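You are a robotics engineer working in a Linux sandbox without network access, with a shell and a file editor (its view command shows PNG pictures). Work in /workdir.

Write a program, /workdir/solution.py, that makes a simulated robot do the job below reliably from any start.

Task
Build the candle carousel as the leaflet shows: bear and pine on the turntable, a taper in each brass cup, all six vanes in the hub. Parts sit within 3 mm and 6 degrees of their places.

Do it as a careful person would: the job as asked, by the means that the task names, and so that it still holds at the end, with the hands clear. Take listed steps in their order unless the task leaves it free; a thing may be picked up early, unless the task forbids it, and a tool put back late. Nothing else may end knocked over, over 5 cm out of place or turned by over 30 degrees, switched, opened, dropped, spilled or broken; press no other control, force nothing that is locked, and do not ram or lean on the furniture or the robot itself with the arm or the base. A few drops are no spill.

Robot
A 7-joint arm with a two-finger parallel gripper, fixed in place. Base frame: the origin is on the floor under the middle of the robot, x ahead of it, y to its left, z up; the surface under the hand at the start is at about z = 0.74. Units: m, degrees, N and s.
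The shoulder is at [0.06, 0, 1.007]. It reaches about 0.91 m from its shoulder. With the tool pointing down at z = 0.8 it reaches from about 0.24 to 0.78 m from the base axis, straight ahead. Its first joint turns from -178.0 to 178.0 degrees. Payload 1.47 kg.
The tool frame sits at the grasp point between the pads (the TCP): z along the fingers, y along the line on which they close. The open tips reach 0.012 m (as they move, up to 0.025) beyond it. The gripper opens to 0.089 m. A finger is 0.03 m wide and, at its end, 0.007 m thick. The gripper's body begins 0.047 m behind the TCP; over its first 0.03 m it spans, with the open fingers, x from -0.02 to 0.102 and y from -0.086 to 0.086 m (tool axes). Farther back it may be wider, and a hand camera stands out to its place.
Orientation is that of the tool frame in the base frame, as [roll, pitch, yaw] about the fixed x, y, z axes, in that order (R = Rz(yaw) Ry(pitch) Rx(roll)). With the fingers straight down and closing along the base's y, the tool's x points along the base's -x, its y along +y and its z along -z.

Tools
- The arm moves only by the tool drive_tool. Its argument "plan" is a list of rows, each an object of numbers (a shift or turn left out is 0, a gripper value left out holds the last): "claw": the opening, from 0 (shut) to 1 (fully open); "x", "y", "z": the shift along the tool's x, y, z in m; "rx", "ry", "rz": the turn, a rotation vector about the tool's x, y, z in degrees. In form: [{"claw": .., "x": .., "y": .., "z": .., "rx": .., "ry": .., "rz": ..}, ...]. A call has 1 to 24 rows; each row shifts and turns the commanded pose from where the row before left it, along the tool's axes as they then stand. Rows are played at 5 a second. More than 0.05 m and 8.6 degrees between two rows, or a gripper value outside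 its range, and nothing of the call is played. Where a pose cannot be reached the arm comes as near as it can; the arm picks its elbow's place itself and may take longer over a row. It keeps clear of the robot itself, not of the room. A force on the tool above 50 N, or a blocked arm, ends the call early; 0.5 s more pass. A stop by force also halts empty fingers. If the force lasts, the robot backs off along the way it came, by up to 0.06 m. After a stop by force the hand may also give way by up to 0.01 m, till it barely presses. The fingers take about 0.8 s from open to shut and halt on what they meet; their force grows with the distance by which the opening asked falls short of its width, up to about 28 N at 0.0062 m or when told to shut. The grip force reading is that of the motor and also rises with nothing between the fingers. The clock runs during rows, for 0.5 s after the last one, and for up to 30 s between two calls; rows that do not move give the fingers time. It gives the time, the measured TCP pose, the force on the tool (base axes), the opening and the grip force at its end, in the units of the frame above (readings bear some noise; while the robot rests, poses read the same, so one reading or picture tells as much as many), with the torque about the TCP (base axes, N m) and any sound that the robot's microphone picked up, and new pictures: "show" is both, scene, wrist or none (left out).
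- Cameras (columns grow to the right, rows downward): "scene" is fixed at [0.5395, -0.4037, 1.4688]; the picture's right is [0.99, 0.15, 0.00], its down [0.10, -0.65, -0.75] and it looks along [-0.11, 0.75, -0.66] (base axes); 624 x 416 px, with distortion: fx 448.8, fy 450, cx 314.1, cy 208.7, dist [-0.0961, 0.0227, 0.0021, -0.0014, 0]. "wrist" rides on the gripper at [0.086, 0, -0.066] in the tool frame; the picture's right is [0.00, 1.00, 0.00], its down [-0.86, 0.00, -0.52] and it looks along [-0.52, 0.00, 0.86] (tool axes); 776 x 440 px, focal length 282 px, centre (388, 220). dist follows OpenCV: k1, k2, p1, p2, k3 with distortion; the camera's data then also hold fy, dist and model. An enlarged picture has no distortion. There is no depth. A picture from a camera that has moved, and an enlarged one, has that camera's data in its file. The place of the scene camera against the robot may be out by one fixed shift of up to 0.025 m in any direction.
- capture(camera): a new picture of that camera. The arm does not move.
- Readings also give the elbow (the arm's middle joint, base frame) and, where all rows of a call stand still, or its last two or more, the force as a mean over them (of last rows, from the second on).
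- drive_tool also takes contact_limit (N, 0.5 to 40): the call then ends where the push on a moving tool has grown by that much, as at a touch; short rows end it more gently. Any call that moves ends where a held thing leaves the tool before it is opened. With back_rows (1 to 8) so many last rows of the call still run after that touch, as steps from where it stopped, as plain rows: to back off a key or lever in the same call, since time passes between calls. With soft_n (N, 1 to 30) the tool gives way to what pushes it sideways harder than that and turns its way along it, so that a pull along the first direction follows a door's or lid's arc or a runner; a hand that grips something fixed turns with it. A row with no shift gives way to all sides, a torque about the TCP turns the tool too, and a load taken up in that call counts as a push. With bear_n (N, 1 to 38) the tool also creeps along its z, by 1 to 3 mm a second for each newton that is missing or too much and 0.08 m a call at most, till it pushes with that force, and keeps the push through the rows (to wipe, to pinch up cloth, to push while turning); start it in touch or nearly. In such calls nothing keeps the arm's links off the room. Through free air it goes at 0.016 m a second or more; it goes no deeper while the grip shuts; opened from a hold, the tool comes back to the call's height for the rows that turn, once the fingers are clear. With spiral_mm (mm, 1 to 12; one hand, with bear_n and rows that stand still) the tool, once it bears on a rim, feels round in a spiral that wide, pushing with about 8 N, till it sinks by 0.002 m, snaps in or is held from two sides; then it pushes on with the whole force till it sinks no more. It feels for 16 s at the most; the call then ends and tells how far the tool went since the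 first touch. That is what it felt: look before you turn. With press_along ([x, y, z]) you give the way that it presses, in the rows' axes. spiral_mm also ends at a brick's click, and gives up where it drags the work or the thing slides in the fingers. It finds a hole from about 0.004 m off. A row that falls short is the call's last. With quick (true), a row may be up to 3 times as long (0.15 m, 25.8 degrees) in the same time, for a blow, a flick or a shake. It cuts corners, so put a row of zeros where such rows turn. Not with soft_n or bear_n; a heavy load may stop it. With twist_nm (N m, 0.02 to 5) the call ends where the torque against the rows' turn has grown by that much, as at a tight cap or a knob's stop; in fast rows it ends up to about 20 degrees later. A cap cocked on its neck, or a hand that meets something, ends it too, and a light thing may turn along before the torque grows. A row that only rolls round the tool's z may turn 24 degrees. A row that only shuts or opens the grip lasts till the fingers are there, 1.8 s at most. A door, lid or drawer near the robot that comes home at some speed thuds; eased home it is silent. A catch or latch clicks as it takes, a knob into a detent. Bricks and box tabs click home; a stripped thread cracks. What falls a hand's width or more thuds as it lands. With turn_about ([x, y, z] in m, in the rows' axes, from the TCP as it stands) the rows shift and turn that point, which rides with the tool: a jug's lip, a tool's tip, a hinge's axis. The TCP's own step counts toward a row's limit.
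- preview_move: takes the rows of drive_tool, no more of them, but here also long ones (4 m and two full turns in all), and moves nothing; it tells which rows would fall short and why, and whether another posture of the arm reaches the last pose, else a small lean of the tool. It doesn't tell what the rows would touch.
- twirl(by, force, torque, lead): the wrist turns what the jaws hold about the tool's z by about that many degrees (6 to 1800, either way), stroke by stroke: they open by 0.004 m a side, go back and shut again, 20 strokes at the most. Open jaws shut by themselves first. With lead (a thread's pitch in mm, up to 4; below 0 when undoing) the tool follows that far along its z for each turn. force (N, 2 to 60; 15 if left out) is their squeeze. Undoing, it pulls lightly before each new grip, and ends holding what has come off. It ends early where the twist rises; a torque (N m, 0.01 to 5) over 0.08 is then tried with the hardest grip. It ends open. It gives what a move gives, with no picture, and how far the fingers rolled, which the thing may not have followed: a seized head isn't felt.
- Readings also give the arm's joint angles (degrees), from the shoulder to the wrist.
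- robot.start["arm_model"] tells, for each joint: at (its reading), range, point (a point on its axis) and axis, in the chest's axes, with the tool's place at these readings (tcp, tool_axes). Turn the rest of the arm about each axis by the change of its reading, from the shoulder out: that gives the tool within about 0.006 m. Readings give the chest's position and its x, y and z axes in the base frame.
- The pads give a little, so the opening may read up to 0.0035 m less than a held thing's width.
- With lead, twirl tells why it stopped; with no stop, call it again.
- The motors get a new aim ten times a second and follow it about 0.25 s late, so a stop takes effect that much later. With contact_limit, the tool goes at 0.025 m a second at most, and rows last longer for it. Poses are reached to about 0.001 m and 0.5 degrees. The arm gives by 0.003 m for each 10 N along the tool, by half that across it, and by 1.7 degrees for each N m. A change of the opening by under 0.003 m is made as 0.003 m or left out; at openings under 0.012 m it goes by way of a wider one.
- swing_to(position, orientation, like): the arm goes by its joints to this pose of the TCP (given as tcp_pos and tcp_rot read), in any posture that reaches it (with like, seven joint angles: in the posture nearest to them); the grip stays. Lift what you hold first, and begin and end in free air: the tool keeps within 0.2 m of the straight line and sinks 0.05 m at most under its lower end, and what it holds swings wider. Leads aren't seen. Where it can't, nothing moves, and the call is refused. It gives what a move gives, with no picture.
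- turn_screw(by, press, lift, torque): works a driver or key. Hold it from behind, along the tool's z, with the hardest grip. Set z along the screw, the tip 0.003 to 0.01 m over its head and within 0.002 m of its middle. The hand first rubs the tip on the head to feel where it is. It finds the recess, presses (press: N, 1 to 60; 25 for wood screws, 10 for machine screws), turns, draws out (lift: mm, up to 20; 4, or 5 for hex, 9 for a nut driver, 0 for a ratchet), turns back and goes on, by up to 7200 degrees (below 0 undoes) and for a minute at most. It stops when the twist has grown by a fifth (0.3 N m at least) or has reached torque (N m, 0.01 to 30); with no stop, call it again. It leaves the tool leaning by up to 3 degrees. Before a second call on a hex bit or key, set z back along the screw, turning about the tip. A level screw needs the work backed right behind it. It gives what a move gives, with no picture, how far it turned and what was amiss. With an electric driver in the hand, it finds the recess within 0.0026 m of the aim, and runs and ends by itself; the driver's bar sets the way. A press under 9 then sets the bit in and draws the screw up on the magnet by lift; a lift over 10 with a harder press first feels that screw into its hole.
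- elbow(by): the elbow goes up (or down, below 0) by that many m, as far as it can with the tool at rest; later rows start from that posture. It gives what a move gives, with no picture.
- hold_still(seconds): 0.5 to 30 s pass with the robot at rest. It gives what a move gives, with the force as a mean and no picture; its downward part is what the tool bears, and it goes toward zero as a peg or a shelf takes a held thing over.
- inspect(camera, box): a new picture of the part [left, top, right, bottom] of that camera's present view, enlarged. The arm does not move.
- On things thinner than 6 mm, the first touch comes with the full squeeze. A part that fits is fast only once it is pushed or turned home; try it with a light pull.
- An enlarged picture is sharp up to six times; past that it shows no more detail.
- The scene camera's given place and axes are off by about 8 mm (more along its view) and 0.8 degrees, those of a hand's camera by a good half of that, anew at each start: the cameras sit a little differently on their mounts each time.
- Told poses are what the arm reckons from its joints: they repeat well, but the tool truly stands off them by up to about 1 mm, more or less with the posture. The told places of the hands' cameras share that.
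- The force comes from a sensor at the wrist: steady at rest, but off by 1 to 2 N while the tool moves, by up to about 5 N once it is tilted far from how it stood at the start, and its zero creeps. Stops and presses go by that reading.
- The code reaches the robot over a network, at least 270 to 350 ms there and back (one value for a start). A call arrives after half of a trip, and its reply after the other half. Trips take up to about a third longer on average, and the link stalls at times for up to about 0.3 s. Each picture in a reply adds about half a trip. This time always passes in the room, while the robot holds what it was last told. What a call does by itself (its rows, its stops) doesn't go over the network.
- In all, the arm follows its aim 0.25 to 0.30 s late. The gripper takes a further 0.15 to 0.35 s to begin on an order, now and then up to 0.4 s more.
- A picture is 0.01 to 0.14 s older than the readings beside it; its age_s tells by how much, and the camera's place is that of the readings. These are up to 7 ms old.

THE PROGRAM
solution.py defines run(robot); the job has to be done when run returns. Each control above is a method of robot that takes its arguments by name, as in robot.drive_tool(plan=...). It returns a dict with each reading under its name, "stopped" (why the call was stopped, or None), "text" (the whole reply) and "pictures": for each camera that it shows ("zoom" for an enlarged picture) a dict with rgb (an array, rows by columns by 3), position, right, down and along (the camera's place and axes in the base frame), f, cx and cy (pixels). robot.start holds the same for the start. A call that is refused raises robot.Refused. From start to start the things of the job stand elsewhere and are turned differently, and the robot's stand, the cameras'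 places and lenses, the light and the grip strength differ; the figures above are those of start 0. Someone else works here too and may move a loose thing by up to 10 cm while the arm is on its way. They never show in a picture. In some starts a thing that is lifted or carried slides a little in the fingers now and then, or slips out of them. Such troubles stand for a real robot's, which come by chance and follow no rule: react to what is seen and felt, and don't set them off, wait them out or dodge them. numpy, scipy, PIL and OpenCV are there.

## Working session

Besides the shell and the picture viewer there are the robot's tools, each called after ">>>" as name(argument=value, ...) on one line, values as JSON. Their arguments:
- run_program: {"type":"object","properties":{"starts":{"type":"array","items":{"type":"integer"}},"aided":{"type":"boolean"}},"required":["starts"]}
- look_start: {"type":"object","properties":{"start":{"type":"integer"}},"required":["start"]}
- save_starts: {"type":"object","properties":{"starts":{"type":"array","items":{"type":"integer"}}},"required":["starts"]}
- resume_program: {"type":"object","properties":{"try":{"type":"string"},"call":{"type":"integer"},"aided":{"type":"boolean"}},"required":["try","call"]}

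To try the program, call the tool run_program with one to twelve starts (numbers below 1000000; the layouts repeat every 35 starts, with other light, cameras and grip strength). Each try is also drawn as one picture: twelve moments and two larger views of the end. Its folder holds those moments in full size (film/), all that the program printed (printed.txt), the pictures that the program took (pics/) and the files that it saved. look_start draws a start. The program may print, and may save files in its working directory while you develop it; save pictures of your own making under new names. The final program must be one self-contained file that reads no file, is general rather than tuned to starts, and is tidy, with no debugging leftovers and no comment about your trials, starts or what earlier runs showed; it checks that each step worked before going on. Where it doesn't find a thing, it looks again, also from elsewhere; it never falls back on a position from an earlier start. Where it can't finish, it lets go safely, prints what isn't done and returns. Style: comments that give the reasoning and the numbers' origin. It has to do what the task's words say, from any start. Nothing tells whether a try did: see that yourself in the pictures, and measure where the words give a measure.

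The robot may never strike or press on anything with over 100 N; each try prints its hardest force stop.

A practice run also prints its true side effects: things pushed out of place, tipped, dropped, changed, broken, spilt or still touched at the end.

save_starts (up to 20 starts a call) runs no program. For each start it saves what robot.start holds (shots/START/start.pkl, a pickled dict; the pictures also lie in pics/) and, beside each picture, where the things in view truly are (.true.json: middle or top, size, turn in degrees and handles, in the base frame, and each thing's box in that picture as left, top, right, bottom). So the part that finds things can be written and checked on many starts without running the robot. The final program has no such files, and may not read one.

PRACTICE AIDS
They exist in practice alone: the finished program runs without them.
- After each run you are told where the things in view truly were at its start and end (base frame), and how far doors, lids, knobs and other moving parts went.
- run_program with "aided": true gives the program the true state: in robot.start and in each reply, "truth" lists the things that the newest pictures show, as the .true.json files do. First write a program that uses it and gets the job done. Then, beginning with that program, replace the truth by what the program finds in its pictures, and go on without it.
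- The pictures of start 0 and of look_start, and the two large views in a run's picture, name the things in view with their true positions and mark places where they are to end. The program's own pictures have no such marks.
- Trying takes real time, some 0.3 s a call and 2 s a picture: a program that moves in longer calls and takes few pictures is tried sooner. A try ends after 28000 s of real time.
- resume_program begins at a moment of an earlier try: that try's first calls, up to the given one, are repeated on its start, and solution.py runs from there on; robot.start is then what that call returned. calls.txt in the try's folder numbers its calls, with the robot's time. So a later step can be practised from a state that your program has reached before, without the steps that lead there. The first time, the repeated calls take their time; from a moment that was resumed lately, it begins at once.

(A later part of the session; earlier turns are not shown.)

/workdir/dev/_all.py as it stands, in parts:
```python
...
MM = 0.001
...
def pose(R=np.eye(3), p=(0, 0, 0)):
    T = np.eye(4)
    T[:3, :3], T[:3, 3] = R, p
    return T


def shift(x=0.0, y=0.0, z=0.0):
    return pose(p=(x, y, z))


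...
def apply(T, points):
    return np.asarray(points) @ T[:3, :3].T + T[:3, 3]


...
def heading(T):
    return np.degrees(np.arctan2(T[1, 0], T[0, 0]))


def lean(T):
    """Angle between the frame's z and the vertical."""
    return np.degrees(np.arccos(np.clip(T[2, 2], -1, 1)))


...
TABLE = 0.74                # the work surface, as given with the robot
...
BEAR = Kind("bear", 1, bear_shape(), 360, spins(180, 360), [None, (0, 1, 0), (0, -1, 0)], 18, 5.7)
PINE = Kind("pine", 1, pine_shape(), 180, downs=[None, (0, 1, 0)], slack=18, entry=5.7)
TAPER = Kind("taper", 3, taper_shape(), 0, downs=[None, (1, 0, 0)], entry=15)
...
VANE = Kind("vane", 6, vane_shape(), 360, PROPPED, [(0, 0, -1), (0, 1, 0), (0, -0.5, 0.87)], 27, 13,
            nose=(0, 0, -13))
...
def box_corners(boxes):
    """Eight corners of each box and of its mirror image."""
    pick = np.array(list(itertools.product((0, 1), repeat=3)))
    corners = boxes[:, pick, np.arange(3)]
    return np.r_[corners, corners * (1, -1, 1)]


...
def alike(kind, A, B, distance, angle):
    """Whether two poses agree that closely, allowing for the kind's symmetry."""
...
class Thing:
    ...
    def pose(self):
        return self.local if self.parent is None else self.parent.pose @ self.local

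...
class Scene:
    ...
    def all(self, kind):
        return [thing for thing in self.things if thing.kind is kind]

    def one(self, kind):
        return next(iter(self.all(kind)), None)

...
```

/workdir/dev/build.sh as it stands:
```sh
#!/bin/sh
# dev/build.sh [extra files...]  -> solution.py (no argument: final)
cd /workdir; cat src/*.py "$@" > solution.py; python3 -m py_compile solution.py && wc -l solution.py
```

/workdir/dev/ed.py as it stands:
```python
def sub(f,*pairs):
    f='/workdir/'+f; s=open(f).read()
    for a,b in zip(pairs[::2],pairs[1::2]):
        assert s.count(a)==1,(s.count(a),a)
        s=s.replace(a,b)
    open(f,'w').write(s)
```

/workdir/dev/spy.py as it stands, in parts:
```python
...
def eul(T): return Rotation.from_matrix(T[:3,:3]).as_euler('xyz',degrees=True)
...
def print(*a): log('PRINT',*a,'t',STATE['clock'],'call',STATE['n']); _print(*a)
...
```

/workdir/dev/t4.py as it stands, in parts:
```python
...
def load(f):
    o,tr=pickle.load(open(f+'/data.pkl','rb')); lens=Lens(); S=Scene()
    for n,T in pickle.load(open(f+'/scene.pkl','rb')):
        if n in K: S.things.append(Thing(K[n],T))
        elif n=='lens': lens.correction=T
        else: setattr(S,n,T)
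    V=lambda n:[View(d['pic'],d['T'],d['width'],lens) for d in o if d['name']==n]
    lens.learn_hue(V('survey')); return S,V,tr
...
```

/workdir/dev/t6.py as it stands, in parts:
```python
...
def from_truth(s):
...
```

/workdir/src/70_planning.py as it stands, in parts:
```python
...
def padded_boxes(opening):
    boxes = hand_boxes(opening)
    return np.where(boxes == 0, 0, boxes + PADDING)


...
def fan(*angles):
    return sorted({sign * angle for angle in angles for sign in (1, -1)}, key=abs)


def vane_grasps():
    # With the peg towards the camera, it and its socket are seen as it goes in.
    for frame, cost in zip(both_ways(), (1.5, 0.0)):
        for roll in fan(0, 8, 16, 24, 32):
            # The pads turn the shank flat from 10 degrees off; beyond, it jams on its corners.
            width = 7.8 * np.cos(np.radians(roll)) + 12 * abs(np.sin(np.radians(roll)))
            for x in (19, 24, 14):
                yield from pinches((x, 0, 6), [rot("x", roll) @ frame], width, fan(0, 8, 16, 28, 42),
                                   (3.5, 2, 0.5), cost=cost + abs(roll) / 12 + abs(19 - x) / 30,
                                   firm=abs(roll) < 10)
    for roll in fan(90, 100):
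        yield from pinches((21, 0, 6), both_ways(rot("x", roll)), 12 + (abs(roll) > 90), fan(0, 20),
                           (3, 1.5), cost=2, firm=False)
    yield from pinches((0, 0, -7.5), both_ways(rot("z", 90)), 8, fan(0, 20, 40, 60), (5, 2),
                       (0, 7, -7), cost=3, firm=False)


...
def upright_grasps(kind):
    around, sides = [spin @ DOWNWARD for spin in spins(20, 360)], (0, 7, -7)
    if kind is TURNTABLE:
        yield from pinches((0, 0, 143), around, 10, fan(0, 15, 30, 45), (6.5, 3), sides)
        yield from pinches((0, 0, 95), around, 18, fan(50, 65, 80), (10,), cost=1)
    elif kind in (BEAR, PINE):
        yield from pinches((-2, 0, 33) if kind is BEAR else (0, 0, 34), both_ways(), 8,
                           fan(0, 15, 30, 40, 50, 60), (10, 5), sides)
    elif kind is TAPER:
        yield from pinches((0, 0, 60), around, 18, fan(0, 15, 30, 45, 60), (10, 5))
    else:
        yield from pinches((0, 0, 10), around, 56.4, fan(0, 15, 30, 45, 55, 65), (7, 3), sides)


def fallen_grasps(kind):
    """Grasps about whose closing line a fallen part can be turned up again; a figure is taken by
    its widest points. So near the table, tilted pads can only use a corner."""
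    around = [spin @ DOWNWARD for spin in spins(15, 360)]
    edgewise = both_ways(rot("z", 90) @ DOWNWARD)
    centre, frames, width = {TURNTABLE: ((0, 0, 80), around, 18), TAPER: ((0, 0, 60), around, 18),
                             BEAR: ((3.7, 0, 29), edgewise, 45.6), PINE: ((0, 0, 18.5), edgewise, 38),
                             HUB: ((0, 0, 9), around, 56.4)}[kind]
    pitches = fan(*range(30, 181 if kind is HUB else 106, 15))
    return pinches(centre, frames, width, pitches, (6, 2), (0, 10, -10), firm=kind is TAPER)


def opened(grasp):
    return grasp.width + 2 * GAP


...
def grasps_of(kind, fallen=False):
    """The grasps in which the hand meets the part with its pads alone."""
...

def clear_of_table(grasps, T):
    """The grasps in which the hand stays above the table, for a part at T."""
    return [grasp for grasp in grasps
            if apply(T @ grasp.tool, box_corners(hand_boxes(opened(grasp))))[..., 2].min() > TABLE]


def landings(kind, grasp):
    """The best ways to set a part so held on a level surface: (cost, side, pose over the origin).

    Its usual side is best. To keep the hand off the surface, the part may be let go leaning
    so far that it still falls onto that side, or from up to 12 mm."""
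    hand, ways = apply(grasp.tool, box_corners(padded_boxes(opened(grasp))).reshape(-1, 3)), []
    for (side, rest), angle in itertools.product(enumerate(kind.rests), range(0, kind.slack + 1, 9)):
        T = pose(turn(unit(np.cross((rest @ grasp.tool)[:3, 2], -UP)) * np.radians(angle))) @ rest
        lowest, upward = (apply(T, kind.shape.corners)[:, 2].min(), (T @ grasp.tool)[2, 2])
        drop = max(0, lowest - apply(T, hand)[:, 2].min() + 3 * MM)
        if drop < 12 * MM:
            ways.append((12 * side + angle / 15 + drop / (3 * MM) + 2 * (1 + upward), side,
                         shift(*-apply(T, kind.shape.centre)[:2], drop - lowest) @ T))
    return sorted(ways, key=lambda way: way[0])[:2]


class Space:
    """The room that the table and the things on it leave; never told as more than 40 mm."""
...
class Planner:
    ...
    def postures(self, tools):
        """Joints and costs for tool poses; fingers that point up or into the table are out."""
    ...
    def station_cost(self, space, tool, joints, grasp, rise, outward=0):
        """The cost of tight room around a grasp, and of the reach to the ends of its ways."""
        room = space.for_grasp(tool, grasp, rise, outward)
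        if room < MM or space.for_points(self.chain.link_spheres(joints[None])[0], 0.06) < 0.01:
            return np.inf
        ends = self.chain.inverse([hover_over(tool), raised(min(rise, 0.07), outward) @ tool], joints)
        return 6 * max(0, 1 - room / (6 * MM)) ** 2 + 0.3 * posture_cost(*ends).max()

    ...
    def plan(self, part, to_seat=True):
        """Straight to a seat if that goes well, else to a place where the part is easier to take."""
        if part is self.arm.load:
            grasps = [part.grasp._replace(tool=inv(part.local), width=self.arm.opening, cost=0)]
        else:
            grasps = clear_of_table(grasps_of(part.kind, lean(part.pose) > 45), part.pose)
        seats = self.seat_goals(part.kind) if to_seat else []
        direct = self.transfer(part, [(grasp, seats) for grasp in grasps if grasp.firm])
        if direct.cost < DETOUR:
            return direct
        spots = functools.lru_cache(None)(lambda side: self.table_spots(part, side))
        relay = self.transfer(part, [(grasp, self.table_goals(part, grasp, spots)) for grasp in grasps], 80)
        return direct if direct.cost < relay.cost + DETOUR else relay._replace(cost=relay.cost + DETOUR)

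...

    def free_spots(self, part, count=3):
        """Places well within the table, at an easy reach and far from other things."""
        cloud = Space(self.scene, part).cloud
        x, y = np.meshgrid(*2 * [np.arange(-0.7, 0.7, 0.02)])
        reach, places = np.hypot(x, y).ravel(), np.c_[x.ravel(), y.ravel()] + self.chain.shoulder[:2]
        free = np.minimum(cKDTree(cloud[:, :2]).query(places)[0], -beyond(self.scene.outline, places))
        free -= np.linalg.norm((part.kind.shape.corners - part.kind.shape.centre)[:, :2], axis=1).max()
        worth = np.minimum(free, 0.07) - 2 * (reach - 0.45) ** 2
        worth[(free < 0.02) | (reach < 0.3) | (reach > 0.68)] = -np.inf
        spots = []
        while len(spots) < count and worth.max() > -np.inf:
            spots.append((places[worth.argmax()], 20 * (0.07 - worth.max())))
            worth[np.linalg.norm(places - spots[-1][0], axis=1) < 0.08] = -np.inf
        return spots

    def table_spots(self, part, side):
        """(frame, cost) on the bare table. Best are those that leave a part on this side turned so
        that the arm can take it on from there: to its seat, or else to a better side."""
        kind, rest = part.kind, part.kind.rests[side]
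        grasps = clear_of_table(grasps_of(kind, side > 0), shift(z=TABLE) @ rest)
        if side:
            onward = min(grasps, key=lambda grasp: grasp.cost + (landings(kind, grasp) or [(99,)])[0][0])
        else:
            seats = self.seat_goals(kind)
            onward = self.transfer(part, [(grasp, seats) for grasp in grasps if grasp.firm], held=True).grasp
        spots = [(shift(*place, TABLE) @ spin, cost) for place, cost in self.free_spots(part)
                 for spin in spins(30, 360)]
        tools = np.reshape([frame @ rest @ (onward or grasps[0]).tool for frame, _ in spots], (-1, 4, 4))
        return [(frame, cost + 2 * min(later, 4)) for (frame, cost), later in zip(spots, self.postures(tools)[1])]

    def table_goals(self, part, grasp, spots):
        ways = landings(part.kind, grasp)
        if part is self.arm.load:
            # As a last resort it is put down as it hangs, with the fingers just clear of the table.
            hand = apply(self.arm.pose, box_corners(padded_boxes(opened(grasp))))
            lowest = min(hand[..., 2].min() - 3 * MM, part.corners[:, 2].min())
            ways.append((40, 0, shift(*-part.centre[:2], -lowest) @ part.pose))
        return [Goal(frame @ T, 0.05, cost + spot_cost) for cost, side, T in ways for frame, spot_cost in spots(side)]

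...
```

```bash
cd /workdir/dev && cat > /tmp/e.py <<'EOF'
from ed import sub
s=open('/workdir/src/70_planning.py').read()
def cut(a,b): return s[s.index(a):s.index(b)]
sub('src/70_planning.py',
cut('''        tools = np.reshape([frame @ rest @ (onward''','    def table_goals'),
'''        onward, space = onward or grasps[0], Space(self.scene, part)
        tools = np.reshape([frame @ rest @ onward.tool for frame, _ in spots], (-1, 4, 4))
        later = [cost + self.station_cost(space, tool, joints, onward, 0.05)
                 for tool, joints, cost in zip(tools, *self.postures(tools))]
        # To put it back as it lies would gain nothing.
        return [(frame, cost + 2 * min(more, 4) + 8 * alike(kind, frame @ rest, part.pose, 0.03, 20))
                for (frame, cost), more in zip(spots, later)]

''','def free_spots(self, part, count=3)','def free_spots(self, part, count=4)')
EOF
./py /tmp/e.py; (timeout 550 python3 t9.py 0,1,3,6,8 vane:2 vane:1 taper:1 turntable:1 > a.txt 2>&1 &) ; timeout 550 python3 t9.py 0,1,3,6,8 bear:1 bear:2 pine:1 > b.txt 2>&1; sleep 15; cat a.txt b.txt; (python3 t6.py $(seq 0 17) > a.txt 2>&1 &); python3 t6.py $(seq 18 34) > b.txt 2>&1; sleep 20; cat a.txt b.txt | sed 's/°//g; s/van://g; s/tap://g'
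```

```text
vane:2 r0.47 39(10>10)R2 35(69>24)R1 22(10>31)R0 2(33>0) [15s] ; r0.51 39(29>63)R1 21(10>31)R0 1(33>0) [7s] ; r0.65 38(10>10)R2 36(29>63)R1 21(10>31)R0 2(32>8) [9s] ; r0.67 37(29>63)R1 22(10>31)R0 4(32>8) [6s] ; r0.45 38(29>63)R1 21(10>31)R0 1(33>0) [6s]
vane:1 r0.54 22(10>31)R0 2(33>0) [6s] ; r0.64 21(10>31)R0 1(33>0) [4s] ; r0.61 21(10>31)R0 2(32>8) [4s] ; r0.43 25(10>37)R0 4(29>11) [5s] ; r0.70 21(10>31)R0 1(33>0) [4s]
bear:1 r0.64 26(17>72)R0 17(0>0)R0 17(0>0)R0 17(0>0)R0 17(0>0)R0 [15s] ; r0.70 24(32>57)R0 2(40>40) [4s] ; r0.61 24(17>72)R0 2(30>30) [2s] ; r0.52 25(32>57)R0 2(40>40) [3s] ; r0.70 23(32>57)R0 3(40>40) [4s]
bear:2 r0.66 44(2>2)R2 22(32>66)R0 17(0>0)R0 17(0>0)R0 17(0>0)R0 [16s] ; r0.60 22(32>57)R0 2(40>40) [4s] ; r0.45 41(2>2)R2 21(32>57)R0 2(40>40) [5s] ; r0.62 25(17>72)R0 2(40>40) [2s] ; r0.53 25(17>72)R0 2(30>30) [2s]
pine:1 r0.66 15(56>27)R0 1(40>40) [4s] ; r0.66 17(27>57)R0 1(40>40) [3s] ; r0.51 17(27>57)R0 1(40>40) [2s] ; r0.51 24(27>57)R0 1(40>40) [3s] ; r0.63 26(15>72)R0 5(30>30) [3s]
0 base r0.44 tur:0.0/0 bea:16.6R/15 pin:4.8/30 0.0/0 0.0/0 0.0/0 hub:1.5/0[7s] 1.1/33[6s] 3.9/24 2.1/5 0.2/13 0.3/13 1.6/15 31s
1 base r0.46 tur:0.0/0 bea:2.0/40 pin:1.5/40 0.0/0 0.0/0 0.0/0 hub:1.5/0 4.1/29 18.5R/8[6s] 0.2/13 0.2/13 1.0/21 0.3/5 22s
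2 base r0.45 tur:0.3/0 bea:2.7/40 pin:1.3/40 0.0/0 0.0/0 0.5/0[5s] hub:1.5/0 0.3/13 2.9/33 1.9/5 1.6/33 18.3R/11[9s] 27s
3 base r0.43 tur:0.1/0 bea:1.7/40 pin:1.1/40 0.0/0 0.0/0 0.1/15 hub:1.7/15 2.3/33 2.8/33 6.0/30 0.8/33 1.3/15 2.5/32 14s
4 base r0.35 tur:0.4/15 bea:1.8/40 pin:1.2/40 0.0/0 0.1/15 0.2/15 hub:1.7/15 4.5/24 2.0/33 5.2/32 15s
5 base r0.55 tur:0.1/0 bea:5.1/50 pin:5.1/30 0.0/0 0.0/15 0.0/15 hub:3.5/45 2.7/25 1.0/33 1.7/33 1.8/25 0.9/33 18.3R/11 16s
6 base r0.42 tur:0.1/0 bea:2.3/30 pin:1.2/40 0.0/0 0.0/0 0.3/0 hub:1.5/0 2.5/33 2.2/36 1.1/5 0.4/13 1.2/13 7.3/30 14s
7 base r0.34 tur:0.5/15 bea:2.5/40 pin:1.6/40 0.0/0 0.1/15 0.2/30 hub:1.7/15 1.9/29 5.7/30 0.7/33 5.5/32 3.4/29 13s
8 base r0.46 tur:0.0/0 bea:2.2/40 pin:3.0/40 0.0/0 0.0/0 0.0/0 hub:1.5/0 0.9/33 2.0/32 0.2/13 1.7/33 0.8/33 11.7R/8[6s] 18s
9 base r0.49 tur:0.4/15 bea:1.5/40 pin:9.0R/0 0.0/0 0.0/0 0.0/15 hub:1.5/0 17.7R/16[7s] 2.1/32 0.9/33 16s
10 base r0.49 tur:0.0/0 bea:NONE pin:2.2/40 0.0/0 0.0/0 0.0/15 hub:1.5/0 0.3/13 0.3/13 19.1R/11[4s] 18.8R/23[8s] 1.9/25 NONE 24s
11 base r0.42 tur:0.1/0 bea:1.7/40 pin:1.1/40 0.0/0 0.0/0 0.2/0 hub:1.5/0 1.8/33 18.1R/12[5s] 0.3/13 18.1R/8 17.6R/16 24s
12 base r0.54 tur:0.0/0 bea:0.9/40 pin:5.1/30 0.0/0 0.0/0 0.0/0 hub:1.5/0 0.2/13 0.3/13 18.0R/8 3.7/24 1.7/32 16s
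13 base r0.48 tur:0.0/0 bea:2.3/40 pin:1.3/40 0.0/0 0.0/0 0.0/0 hub:1.5/0 0.3/13 0.3/13 2.6/29 18.6R/8[5s] 0.8/33 17.5R/16[4s] 18s
14 base r0.39 tur:0.4/15 bea:4.6/40 pin:1.2/40 0.1/0 0.0/0 0.1/15 hub:1.7/15[5s] 1.4/33 1.4/33 2.5/5 3.0/33 2.2/34 4.1/33 19s
15 base r0.38 tur:0.4/15 bea:16.0R/0 pin:4.6/30 0.0/0 0.0/15 0.1/15 hub:1.6/15 6.0/30 2.3/25 0.8/33 0.3/13 3.7/33 10.0R/17[6s] 23s
16 base r0.52 tur:0.8/30 bea:1.5/40 pin:4.8/30 0.0/0 0.4/0 0.0/15 hub:1.7/15 0.3/13 0.2/13 0.3/13 18.8R/1 13s
17 base r0.47 tur:0.2/0 bea:1.8/40 pin:4.7/30 0.0/0 0.0/0 0.0/0 hub:1.5/0 0.3/13 1.1/33 4.8/36 4.0/36 0.3/13 10s
18 base r0.52 tur:0.0/0 bea:0.9/40 pin:NONE 0.0/0 0.0/0 0.0/15 hub:1.6/15[10s] 0.3/13[5s] 0.2/13 1.3/33 0.2/13 4.6/24 3.3/32[5s] 39s
19 base r0.48 tur:0.0/0 bea:2.5/50 pin:2.4/40 0.0/0 0.0/0 0.1/0 hub:1.5/0 0.3/13 0.3/13 1.0/33 2.3/29 1.3/33 2.9/33 25s
20 base r0.32 tur:0.8/30 bea:16.0R/0 pin:1.3/40 0.0/0 0.2/15 0.2/30 hub:1.9/30 0.6/33 6.2/41 6.3/32 1.1/13 8.3/30[5s] 10.7R/11[6s] 24s
21 base r0.44 tur:0.1/0 bea:2.6/40 pin:NONE 0.0/0 0.0/0 0.0/0 hub:1.7/0 0.2/13 2.4/29 0.5/5 2.5/25 5.0/24 1.8/32 18s
22 base r0.44 tur:0.0/0 bea:16.9R/15 pin:1.2/40 0.0/0 0.3/0 0.0/15 hub:1.5/0 18.4R/23 0.3/13 2.3/5 1.6/33 16s
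23 base r0.47 tur:0.0/0 bea:2.4/40 pin:1.4/40 0.1/0 0.0/0 0.0/0 hub:1.7/15 1.9/25 2.6/29 18.3R/8 18.3R/8[4s] 18s
24 base r0.46 tur:0.1/0 bea:16.1R/0 pin:2.9/40 0.1/0 0.0/15 0.0/15 hub:1.7/15 0.3/13 0.3/13 4.3/24 1.8/15 0.7/5 12.3R/1 19s
25 base r0.44 tur:0.3/15 bea:16.7R/0 pin:1.2/40 0.0/0 0.0/0 0.0/0 hub:1.5/0 3.3/32 0.9/33 2.2/32 0.3/13 2.9/25 15s
26 base r0.47 tur:0.1/0 bea:2.3/40 pin:2.9/40 0.0/15 0.0/15 0.2/30 hub:1.5/0 1.4/33 17.8R/16 0.3/5 2.2/25 21.2R/16[8s] 1.0/15 23s
27 base r0.51 tur:0.2/0 bea:1.3/40 pin:1.5/40 0.0/0 0.0/0 0.0/0 hub:1.5/0 0.9/33 1.0/33 1.2/33 18.4R/11 0.2/13 19.7R/25[5s] 22s
28 base r0.39 tur:0.4/0 bea:2.3/30 pin:NONE 0.1/0 0.0/0 0.1/15 hub:1.7/15[5s] 18.3R/16[4s] 0.5/21 10.6R/12[4s] 1.8/25 18.8R/26[7s] 30s
29 base r0.46 tur:0.4/15 bea:NONE pin:1.4/40 0.0/0 0.0/0 0.0/0 hub:1.5/0 0.3/13 0.6/21 3.0/33 1.3/33 11.4R/17[4s] 1.3/33 16s
30 base r0.34 tur:0.5/15 bea:6.5/30 pin:4.9/30 0.0/0 0.2/15 0.4/15 hub:1.8/15 2.4/29 2.0/33 5.9/24 2.8/33 18.5R/25[5s] 20s
31 base r0.38 tur:0.4/15 bea:2.9/40 pin:3.7/40 0.0/0 0.3/0 0.1/15 hub:1.7/15 1.1/33 3.3/29 2.9/32 1.5/33 9.5/30[7s] 20s
32 base r0.47 tur:0.4/0 bea:2.1/40 pin:1.5/40 0.0/0 0.0/0 0.0/0 hub:1.5/0 2.0/32 19.2R/8[4s] 1.1/33 1.3/33 1.2/33 17s
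33 base r0.45 tur:0.1/0 bea:1.7/40 pin:5.9/40 0.0/0 0.0/0 0.1/15 hub:1.5/0 1.3/33 0.9/33 1.3/5 1.7/32 2.2/25 13s
34 base r0.37 tur:0.3/15 bea:2.3/40 pin:4.6/30 0.0/0 0.1/0 0.2/30 hub:1.7/15 1.3/33 0.8/33 3.1/32 17.9R/17[6s] 2.5/29 18s
```

```bash
cd /workdir/dev && cat > /tmp/e.py <<'EOF'
from ed import sub
s=open('/workdir/src/70_planning.py').read()
def cut(a,b): return s[s.index(a):s.index(b)]
sub('src/70_planning.py',
cut('def clear_of_table','def landings'),
'''def tightness(room):
    """The cost of having so little room; under 1 mm is too little."""
    return 6 * max(0, 1 - room / (6 * MM)) ** 2 if room >= MM else np.inf


def over_table(grasps, T):
    """For a part at T: the grasps that leave the hand room above the table, and what that costs."""
    lows = [apply(T @ grasp.tool, box_corners(padded_boxes(opened(grasp))))[..., 2].min() for grasp in grasps]
    return [(grasp, tightness(low - TABLE)) for grasp, low in zip(grasps, lows) if low - TABLE >= MM]


''',
'''        return 6 * max(0, 1 - room / (6 * MM)) ** 2 + 0.3''','''        return tightness(room) + 0.3''',
'''            grasps = clear_of_table(grasps_of(part.kind, lean(part.pose) > 45), part.pose)
''','''            grasps = [grasp for grasp, _ in over_table(grasps_of(part.kind, lean(part.pose) > 45), part.pose)]
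''',
'''        grasps = clear_of_table(grasps_of(kind, side > 0), shift(z=TABLE) @ rest)
''','''        grasps = [grasp._replace(cost=grasp.cost + cost)
                  for grasp, cost in over_table(grasps_of(kind, side > 0), shift(z=TABLE) @ rest)]
''',
'''        later = [cost + self.station_cost(space, tool, joints, onward, 0.05)
                 for tool, joints, cost in zip(tools, *self.postures(tools))]
''','''        later = [min(cost + self.station_cost(space, tool, joints, onward, 0.05), 10)
                 for tool, joints, cost in zip(tools, *self.postures(tools))]
''',
'cost + 2 * min(more, 4) + 8 * alike','cost + min(more - min(later), 8) + 8 * alike')
EOF
./py /tmp/e.py; cat > /tmp/d.py <<'EOF'
from t6 import *
for s,k in ((10,BEAR),(29,BEAR),(18,PINE),(21,PINE),(28,PINE),(20,BEAR),(24,BEAR),(15,BEAR)):
    S=from_truth(s); p=S.one(k); tr=cKDTree(p.cloud)
    print(s,k.name,(p.pose[:3,3]*1e3).round(),round(heading(p.pose)),[(t.kind.name,round(tr.query(t.cloud)[0].min()*1e3)) for t in S.things if t is not p and tr.query(t.cloud)[0].min()<.08], [t['tilt'] for f in glob.glob(f'/workdir/shots/{s}/pics/*.true.json') for t in (lambda d:d if isinstance(d,list) else d['things'])(json.load(open(f))) if k.name in t['name']])
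EOF
./py /tmp/d.py
```

```text
10 bear [324. 681. 740.] 164 [] [0, 0]
29 bear [176. 809. 740.] 157 [] [0, 0]
18 pine [240. 741. 740.] 1 [('turntable', 73), ('bear', 78)] [0, 0]
21 pine [156. 770. 740.] 10 [('bear', 79)] [0, 0]
28 pine [173. 748. 740.] -20 [] [0, 0]
20 bear [654. 176. 740.] -135 [('vane', 46)] [0, 0]
24 bear [252. 674. 740.] -76 [('pine', 50)] [0, 0]
15 bear [281. 533. 740.] 66 [('vane holder', 26), ('pine', 77), ('vane', 41)] [0, 0]
```

```bash
cd /workdir/dev && cat > /tmp/e.py <<'EOF'
from ed import sub
sub('src/70_planning.py',
'''                           fan(0, 15, 30, 40, 50, 60), (10, 5), sides)
''','''                           fan(0, 15, 30, 40, 50, 60), (10, 5), sides)
        # Far out the fingers have to lean outward, whichever way the figure faces.
        yield from fallen_grasps(kind)
''',
'(6, 2), (0, 10, -10), firm=kind is TAPER)','(6, 2), (0, 10, -10), 6, kind is TAPER)')
EOF
./py /tmp/e.py; (timeout 550 python3 t9.py 0,1,3,6,8 vane:2 bear:1 bear:2 taper:1 > a.txt 2>&1 &) ; python3 t6.py 0 1 10 15 18 20 21 24 28 29 > b.txt 2>&1; sleep 20; cat a.txt b.txt | sed 's/°//g; s/van://g; s/tap://g'
```

```text
vane:2 r0.47 36(10>10)R2 27(69>24)R1 14(10>31)R0 1(33>0) [16s] ; r0.51 31(29>63)R1 14(10>31)R0 1(33>0) [8s] ; r0.65 35(10>10)R2 28(29>63)R1 13(10>31)R0 1(33>0) [9s] ; r0.67 29(29>63)R1 14(10>31)R0 1(33>0) [7s] ; r0.45 30(29>63)R1 13(10>31)R0 1(33>0) [7s]
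bear:1 r0.64 28(2>2)R1 20(32>57)R0 2(40>40) [9s] ; r0.70 22(32>57)R0 2(40>40) [4s] ; r0.61 23(17>72)R0 2(40>40) [3s] ; r0.52 23(32>66)R0 2(40>40) [4s] ; r0.70 21(32>57)R0 2(40>40) [4s]
bear:2 r0.66 42(2>2)R2 20(62>27)R0 2(40>40) [8s] ; r0.60 20(32>57)R0 2(40>40) [4s] ; r0.45 39(2>2)R2 20(32>57)R0 2(40>40) [7s] ; r0.62 31(17>72)R0 2(40>40) [4s] ; r0.53 31(17>72)R0 2(30>30) [4s]
taper:1 r0.66 8(30>60) [8s] ; r0.66 27(4>4)R1 8(15>75) [5s] ; r0.51 8(15>75) [1s] ; r0.63 8(15>75) [1s] ; r0.51 8(15>75) [2s]
0 base r0.44 tur:0.0/0 bea:8.8R/15[5s] pin:4.8/30 0.0/0 0.0/0 0.0/0 hub:1.5/0[8s] 1.1/33[5s] 3.9/24 2.1/5 0.2/13 0.3/13 1.6/15 29s
1 base r0.46 tur:0.0/0 bea:2.0/40 pin:1.5/40 0.0/0 0.0/0 0.0/0 hub:1.5/0[5s] 4.1/29 10.5R/8[4s] 0.2/13 0.2/13 1.0/21 0.3/5 18s
10 base r0.49 tur:0.0/0 bea:15.0R/30 pin:2.2/40 0.0/0 0.0/0 0.0/15 hub:1.5/0[5s] 0.3/13 0.3/13 11.1R/11 10.9R/23[8s] 1.9/25 NONE 26s
15 base r0.38 tur:0.4/15 bea:8.1R/0[5s] pin:4.6/30 0.0/0 0.0/15 0.1/15 hub:1.6/15[5s] 6.0/30 2.3/25 0.8/33 0.3/13 3.7/33 9.8R/17[5s] 25s
18 base r0.52 tur:0.0/0 bea:0.9/40 pin:16.4R/45 0.0/0 0.0/0 0.0/15 hub:1.6/15[4s] 0.3/13 0.2/13 1.3/33 0.2/13 4.6/24 3.3/32 17s
20 base r0.32 tur:0.8/30 bea:8.0R/0 pin:1.3/40 0.0/0 0.2/15 0.2/30 hub:1.9/30[4s] 0.6/33 6.2/41 6.3/32 1.1/13 8.3/30[5s] 10.5R/11[5s] 25s
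21 base r0.44 tur:0.1/0 bea:2.6/40 pin:16.5R/45 0.0/0 0.0/0 0.0/0 hub:1.7/15[5s] 0.2/13 2.3/29 0.5/5 2.5/25 5.0/24 1.8/32 19s
24 base r0.46 tur:0.1/0 bea:8.1R/0 pin:2.9/40 0.1/0 0.0/15 0.0/15 hub:1.7/15 0.3/13 0.3/13 4.3/24 1.8/15 0.7/5 10.8R/1 19s
28 base r0.39 tur:0.4/0 bea:2.3/30 pin:15.8R/45 0.1/0 0.0/0 0.1/15 hub:1.7/15[5s] 10.3R/16 0.5/21 10.4R/12 1.8/25 10.9R/26[5s] 24s
29 base r0.46 tur:0.4/15 bea:15.7R/30 pin:1.4/40 0.0/0 0.0/0 0.0/0 hub:1.5/0 0.3/13 0.6/21 3.0/33 1.3/33 9.9R/17 1.3/33 16s
```

```bash
cd /workdir/dev && cat > /tmp/e.py <<'EOF'
from ed import sub
sub('src/70_planning.py',
'''        yield from fallen_grasps(kind)
''','''        yield from (grasp._replace(cost=grasp.cost + 6) for grasp in fallen_grasps(kind))
''',
'(6, 2), (0, 10, -10), 6, kind is TAPER)','(6, 2), (0, 10, -10), firm=kind is TAPER)')
EOF
./py /tmp/e.py; cat > /tmp/d.py <<'EOF'
from t6 import *
S=from_truth(10)
for p in S.all(VANE):
    tr=cKDTree(p.cloud)
    print((p.pose[:3,3]*1e3).round(),eul(p.pose).round(),[(t.kind.name,round(tr.query(t.cloud)[0].min()*1e3)) for t in S.things if t is not p and tr.query(t.cloud)[0].min()<.04])
EOF
./py /tmp/d.py
```

```text
[223. 405. 765.] [  0.   5. 143.] [('vane holder', 1), ('vane', 31)]
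[262. 457. 765.] [  0.   5. 143.] [('turntable', 29), ('vane holder', 0), ('vane', 31)]
[451. 554. 752.] [-32.   9. -17.] []
[621. 383. 752.] [-32.   9. 128.] []
[535. 109. 752.] [-32.   9.  10.] []
[781. 384. 752.] [-32.   9. -55.] []
```

```bash
cd /workdir/dev && sed -i 's/for roll in fan(0, 8, 16, 24, 32):/for roll in fan(0, 8, 16, 24, 32, 44, 56):/' ../src/70_planning.py && python3 t6.py 10 | sed 's/°//g; s/van://g; s/tap://g'; ./build.sh dev/spy.py; python3 -m pyflakes ../solution.py 2>&1 | head
```

```text
10 base r0.49 tur:0.0/0 bea:15.0R/30 pin:2.2/40 0.0/0 0.0/0 0.0/15 hub:1.5/0[7s] 0.3/13 0.3/13 11.1R/11 10.9R/23[8s] 1.9/25 NONE 35s
2510 solution.py
python3.13: No module named pyflakes
```

>>> run_program(starts=[105,45,47,51,63], aided=true)

```text
start 105: the program ran to its end; ended at 2928 s after 1557 calls; force stops 0; side effects: none; picture: runs/018_start105/film.png
truly, at the start (base frame, m): carousel base middle [0.341, 0.336, 0.779], turned -38.0 degrees; carousel turntable middle [-0.003, 0.664, 0.815], turned 71.0 degrees; fretwork bear middle [0.301, 0.696, 0.762], turned -132.0 degrees; fretwork pine middle [0.142, 0.605, 0.774], turned 31.0 degrees; beeswax taper middle [0.675, 0.023, 0.788], turned -30.0 degrees; beeswax taper middle [0.702, 0.071, 0.788], turned -30.0 degrees; beeswax taper middle [0.73, 0.119, 0.788], turned -30.0 degrees; vane hub middle [0.561, 0.213, 0.749], turned 51.0 degrees; carousel vane middle [0.05, 0.469, 0.747], turned -83.0 degrees; carousel vane middle [0.229, 0.596, 0.747], turned 32.0 degrees; carousel vane middle [0.188, 0.49, 0.763], turned 136.0 degrees; carousel vane middle [0.424, 0.055, 0.763], turned -40.0 degrees; carousel vane middle [0.466, 0.105, 0.763], turned -40.0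 degrees; carousel vane middle [0.508, 0.155, 0.763], turned -40.0 degrees; vane holder middle [0.17, 0.416, 0.752], turned 136.0 degrees; vane holder middle [0.436, 0.13, 0.752], turned -40.0 degrees
truly, at the end (base frame, m): carousel base middle [0.341, 0.336, 0.779], turned -38.0 degrees; carousel turntable middle [0.341, 0.336, 0.843], turned 145.0 degrees; fretwork bear middle [0.371, 0.311, 0.796], turned -127.0 degrees; fretwork pine middle [0.309, 0.359, 0.808], turned 55.0 degrees; beeswax taper middle [0.399, 0.41, 0.807], turned 173.0 degrees; beeswax taper middle [0.248, 0.349, 0.807], turned -40.0 degrees; beeswax taper middle [0.377, 0.249, 0.807], turned -127.0 degrees; vane hub middle [0.341, 0.337, 0.912], turned -155.0 degrees; carousel vane middle [0.399, 0.296, 0.921], turned -35.0 degrees; carousel vane middle [0.277, 0.307, 0.921], turned -155.0 degrees; carousel vane middle [0.188, 0.49, 0.763], turned 136.0 degrees; carousel vane middle [0.347, 0.407, 0.921], turned 85.0 degrees; carousel vane middle [0.283, 0.377, 0.921], turned 145.0 degrees; carousel vane middle [0.507, 0.154, 0.763], turned -40.0 degrees; vane holder middle [0.435, 0.131, 0.752], turned -40.0 degrees; carousel leaflet middle [0.627, 0.488, 0.873], turned -29.0 degrees
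Setback: the fingers did not shut on the vane.
Setback: the fingers did not shut on the vane.
Setback: the fingers did not shut on the vane.
Setback: the fingers did not shut on the vane.
Setback: the fingers did not shut on the vane.
Setback: the fingers did not shut on the vane.
Setback: the fingers did not shut on the vane.
Setback: the fingers did not shut on the vane.
Setback: the fingers did not shut on the vane.
Setback: the fingers did not shut on the vane.
Setback: the fingers did not shut on the vane.
Setback: the fingers did not shut on the vane.
Setback: the fingers did not shut on the vane.
Setback: the fingers did not shut on the vane.
Setback: the fingers did not shut on the vane.
Setback: the fingers did not shut on the vane.
Setback: the fingers did not shut on the vane.
Setback: the fingers did not shut on the vane.
Setback: the fingers did not shut on the vane.
Not built in: vane.

start 45: the program ran to its end; ended at 2657 s after 1356 calls; force stops 0; side effects: none; picture: runs/018_start45/film.png
truly, at the start (base frame, m): carousel base middle [0.41, 0.339, 0.779], turned -43.0 degrees; carousel turntable middle [0.118, 0.583, 0.815], turned -45.0 degrees; fretwork bear middle [0.32, 0.682, 0.762], turned 164.0 degrees; fretwork pine middle [0.21, 0.632, 0.774], turned -113.0 degrees; beeswax taper middle [0.698, -0.016, 0.788], turned -44.0 degrees; beeswax taper middle [0.736, 0.024, 0.788], turned -44.0 degrees; beeswax taper middle [0.775, 0.063, 0.788], turned -44.0 degrees; vane hub middle [0.714, 0.166, 0.749], turned -178.0 degrees; carousel vane middle [0.182, 0.436, 0.763], turned 143.0 degrees; carousel vane middle [0.221, 0.488, 0.763], turned 143.0 degrees; carousel vane middle [0.5, 0.54, 0.747], turned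 -17.0 degrees; carousel vane middle [0.588, 0.422, 0.747], turned 128.0 degrees; carousel vane middle [0.585, 0.119, 0.747], turned 10.0 degrees; carousel vane middle [0.812, 0.343, 0.747], turned -55.0 degrees; vane holder middle [0.253, 0.465, 0.752], turned 143.0 degrees
truly, at the end (base frame, m): carousel base middle [0.411, 0.339, 0.779], turned -43.0 degrees; carousel turntable middle [0.41, 0.339, 0.843], turned 137.0 degrees; fretwork bear middle [0.437, 0.309, 0.796], turned -133.0 degrees; fretwork pine middle [0.381, 0.366, 0.808], turned -133.0 degrees; beeswax taper middle [0.475, 0.408, 0.807], turned 86.0 degrees; beeswax taper middle [0.439, 0.249, 0.807], turned 32.0 degrees; beeswax taper middle [0.319, 0.36, 0.807], turned -150.0 degrees; vane hub middle [0.41, 0.339, 0.912], turned 137.0 degrees; carousel vane middle [0.182, 0.436, 0.763], turned 143.0 degrees; carousel vane middle [0.478, 0.359, 0.921], turned 17.0 degrees; carousel vane middle [0.461, 0.29, 0.921], turned -43.0 degrees; carousel vane middle [0.342, 0.319, 0.921], turned -163.0 degrees; carousel vane middle [0.426, 0.408, 0.921], turned 77.0 degrees; carousel vane middle [0.812, 0.343, 0.747], turned -55.0 degrees; vane holder middle [0.252, 0.464, 0.752], turned 143.0 degrees
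Setback: there is no free way for the arm.
Setback: the fingers did not shut on the vane.
Setback: the fingers did not shut on the vane.
Setback: a vane is no longer where it was.
Setback: a vane is no longer where it was.
Setback: the fingers did not shut on the vane.
Setback: there is no way to take the vane.
Setback: the fingers did not shut on the vane.
Setback: the fingers did not shut on the vane.
Setback: the fingers did not shut on the vane.
Setback: the fingers did not shut on the vane.
Setback: the fingers did not shut on the vane.
Setback: the fingers did not shut on the vane.
Setback: the fingers did not shut on the vane.
Setback: the fingers did not shut on the vane.
Setback: the fingers did not shut on the vane.
Setback: the fingers did not shut on the vane.
Not built in: vane.

start 47: the program ran to its end; ended at 1393 s after 762 calls; force stops 0; side effects: none; picture: runs/018_start47/film.png
truly, at the start (base frame, m): carousel base middle [0.486, 0.338, 0.779], turned 135.0 degrees; carousel turntable middle [0.107, 0.535, 0.815], turned 130.0 degrees; fretwork bear middle [0.127, 0.684, 0.762], turned 166.0 degrees; fretwork pine middle [0.263, 0.673, 0.774], turned -74.0 degrees; beeswax taper middle [0.678, -0.109, 0.788], turned -40.0 degrees; beeswax taper middle [0.713, -0.067, 0.788], turned -40.0 degrees; beeswax taper middle [0.748, -0.024, 0.788], turned -40.0 degrees; vane hub middle [0.601, -0.025, 0.749], turned -42.0 degrees; carousel vane middle [0.259, 0.408, 0.763], turned 135.0 degrees; carousel vane middle [0.305, 0.454, 0.763], turned 135.0 degrees; carousel vane middle [0.313, 0.587, 0.747], turned -30.0 degrees; carousel vane middle [0.425, 0.098, 0.754], turned 90.0 degrees; carousel vane middle [0.642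, 0.223, 0.747], turned 103.0 degrees; carousel vane middle [0.656, 0.061, 0.747], turned -35.0 degrees; vane holder middle [0.333, 0.426, 0.752], turned 135.0 degrees; vane holder middle [0.534, 0.138, 0.752], turned -45.0 degrees
truly, at the end (base frame, m): carousel base middle [0.486, 0.338, 0.779], turned 135.0 degrees; carousel turntable middle [0.486, 0.338, 0.843], turned -44.0 degrees; fretwork bear middle [0.461, 0.367, 0.796], turned 44.0 degrees; fretwork pine middle [0.18, 0.54, 0.774], turned 0.0 degrees; beeswax taper middle [0.678, -0.109, 0.788], turned -40.0 degrees; beeswax taper middle [0.713, -0.067, 0.788], turned -40.0 degrees; beeswax taper middle [0.748, -0.024, 0.788], turned -40.0 degrees; vane hub middle [0.601, -0.025, 0.749], turned -42.0 degrees; carousel vane middle [0.259, 0.408, 0.763], turned 135.0 degrees; carousel vane middle [0.305, 0.454, 0.763], turned 135.0 degrees; carousel vane middle [0.313, 0.587, 0.747], turned -30.0 degrees; carousel vane middle [0.425, 0.098, 0.754], turned 90.0 degrees; carousel vane middle [0.642, 0.223, 0.747], turned 103.0 degrees; carousel vane middle [0.656, 0.061, 0.747], turned -35.0 degrees; vane holder middle [0.333, 0.426, 0.752], turned 135.0 degrees
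Setback: the arm fell short: out of reach.
Setback: the pine does not sit in the fingers as it should.
Setback: the pine does not sit in the fingers as it should.
Setback: the pine does not sit in the fingers as it should.
Setback: the pine does not sit in the fingers as it should.
Setback: the pine does not sit in the fingers as it should.
Setback: the pine does not sit in the fingers as it should.
Setback: the pine does not sit in the fingers as it should.
Setback: the pine does not sit in the fingers as it should.
Setback: the pine does not sit in the fingers as it should.
Setback: the pine does not sit in the fingers as it should.
Setback: the pine does not sit in the fingers as it should.
Not built in: pine, taper, hub, vane.

start 51: the program ran to its end; ended at 1309 s after 705 calls; force stops 0; side effects: none; picture: runs/018_start51/film.png
truly, at the start (base frame, m): carousel base middle [0.472, 0.315, 0.779], turned -46.0 degrees; carousel turntable middle [0.291, 0.775, 0.815], turned 96.0 degrees; fretwork bear middle [0.221, 0.61, 0.762], turned 27.0 degrees; fretwork pine middle [0.463, 0.534, 0.774], turned 107.0 degrees; beeswax taper middle [0.726, 0.052, 0.788], turned -42.0 degrees; beeswax taper middle [0.764, 0.092, 0.788], turned -42.0 degrees; beeswax taper middle [0.801, 0.133, 0.788], turned -42.0 degrees; vane hub middle [0.766, 0.324, 0.749], turned 116.0 degrees; carousel vane middle [0.231, 0.427, 0.763], turned 130.0 degrees; carousel vane middle [0.281, 0.469, 0.763], turned 130.0 degrees; carousel vane middle [0.331, 0.51, 0.763], turned 130.0 degrees; carousel vane middle [0.535, 0.088, 0.749], turned 7.0 degrees; carousel vane middle [0.713, 0.248, 0.747], turned -69.0 degrees; carousel vane middle [0.64, 0.154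, 0.749], turned -147.0 degrees; vane holder middle [0.58, 0.167, 0.752], turned -47.0 degrees; vane holder middle [0.307, 0.438, 0.752], turned 130.0 degrees
truly, at the end (base frame, m): carousel base middle [0.472, 0.315, 0.779], turned -46.0 degrees; carousel turntable middle [0.472, 0.315, 0.843], turned -46.0 degrees; fretwork bear middle [0.447, 0.347, 0.796], turned 45.0 degrees; fretwork pine middle [0.62, 0.02, 0.774], turned 90.0 degrees; beeswax taper middle [0.726, 0.052, 0.788], turned -42.0 degrees; beeswax taper middle [0.764, 0.092, 0.788], turned -42.0 degrees; beeswax taper middle [0.801, 0.133, 0.788], turned -42.0 degrees; vane hub middle [0.766, 0.324, 0.749], turned 116.0 degrees; carousel vane middle [0.231, 0.427, 0.763], turned 130.0 degrees; carousel vane middle [0.281, 0.469, 0.763], turned 130.0 degrees; carousel vane middle [0.331, 0.51, 0.763], turned 130.0 degrees; carousel vane middle [0.535, 0.088, 0.749], turned 7.0 degrees; carousel vane middle [0.713, 0.248, 0.747], turned -69.0 degrees; carousel vane middle [0.64, 0.154, 0.749], turned -147.0 degrees; vane holder middle [0.58, 0.167, 0.752], turned -47.0 degrees; candle block middle [0.764, 0.092, 0.751], turned 48.0 degrees
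Setback: the pine does not sit in the fingers as it should.
Setback: the pine does not sit in the fingers as it should.
Setback: the pine does not sit in the fingers as it should.
Setback: the pine does not sit in the fingers as it should.
Setback: the pine does not sit in the fingers as it should.
Setback: the pine does not sit in the fingers as it should.
Setback: the pine does not sit in the fingers as it should.
Setback: the pine does not sit in the fingers as it should.
Setback: the pine does not sit in the fingers as it should.
Setback: the pine does not sit in the fingers as it should.
Setback: the pine does not sit in the fingers as it should.
Not built in: pine, taper, hub, vane.

start 63: the program ran to its end; ended at 2222 s after 1212 calls; force stops 0; side effects: none; picture: runs/018_start63/film.png
truly, at the start (base frame, m): carousel base middle [0.31, 0.305, 0.779], turned -49.0 degrees; carousel turntable middle [0.009, 0.604, 0.815], turned -138.0 degrees; fretwork bear middle [0.279, 0.701, 0.762], turned 56.0 degrees; fretwork pine middle [0.173, 0.748, 0.774], turned -20.0 degrees; beeswax taper middle [0.531, -0.047, 0.788], turned -50.0 degrees; beeswax taper middle [0.573, -0.012, 0.788], turned -50.0 degrees; beeswax taper middle [0.615, 0.024, 0.788], turned -50.0 degrees; vane hub middle [0.737, 0.153, 0.749], turned -55.0 degrees; carousel vane middle [0.096, 0.415, 0.749], turned 38.0 degrees; carousel vane middle [0.223, 0.604, 0.747], turned -2.0 degrees; carousel vane middle [0.191, 0.502, 0.763], turned 135.0 degrees; carousel vane middle [0.446, 0.045, 0.747], turned 88.0 degrees; carousel vane middle [0.619, 0.162, 0.747], turned -116.0 degrees; carousel vane middle [0.349, 0.519, 0.747], turned 127.0 degrees;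 vane holder middle [0.428, 0.173, 0.752], turned -45.0 degrees; candle block middle [0.573, -0.012, 0.751], turned 40.0 degrees
truly, at the end (base frame, m): carousel base middle [0.31, 0.305, 0.779], turned -49.0 degrees; carousel turntable middle [0.309, 0.306, 0.843], turned -51.0 degrees; fretwork bear middle [0.331, 0.273, 0.796], turned -141.0 degrees; fretwork pine middle [0.285, 0.337, 0.808], turned -140.0 degrees; beeswax taper middle [0.381, 0.366, 0.807], turned -138.0 degrees; beeswax taper middle [0.328, 0.213, 0.807], turned -41.0 degrees; beeswax taper middle [0.221, 0.336, 0.807], turned 55.0 degrees; vane hub middle [0.309, 0.305, 0.912], turned 129.0 degrees; carousel vane middle [0.354, 0.25, 0.921], turned -51.0 degrees; carousel vane middle [0.284, 0.239, 0.921], turned -111.0 degrees; carousel vane middle [0.19, 0.499, 0.763], turned 135.0 degrees; carousel vane middle [0.334, 0.372, 0.921], turned 69.0 degrees; carousel vane middle [0.379, 0.317, 0.921], turned 9.0 degrees; carousel vane middle [0.264, 0.36, 0.921], turned 129.0 degrees; vane holder middle [0.172, 0.426, 0.752], turned 135.0 degrees
Setback: a bear is no longer where it was.
Setback: the fingers did not shut on the vane.
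Setback: the fingers did not shut on the vane.
Setback: the fingers did not shut on the vane.
Setback: the fingers did not shut on the vane.
Setback: the fingers did not shut on the vane.
Setback: the fingers did not shut on the vane.
Setback: the fingers did not shut on the vane.
Setback: the fingers did not shut on the vane.
Setback: the fingers did not shut on the vane.
Setback: the fingers did not shut on the vane.
Setback: the fingers did not shut on the vane.
Setback: the fingers did not shut on the vane.
Setback: the fingers did not shut on the vane.
Not built in: vane.
```

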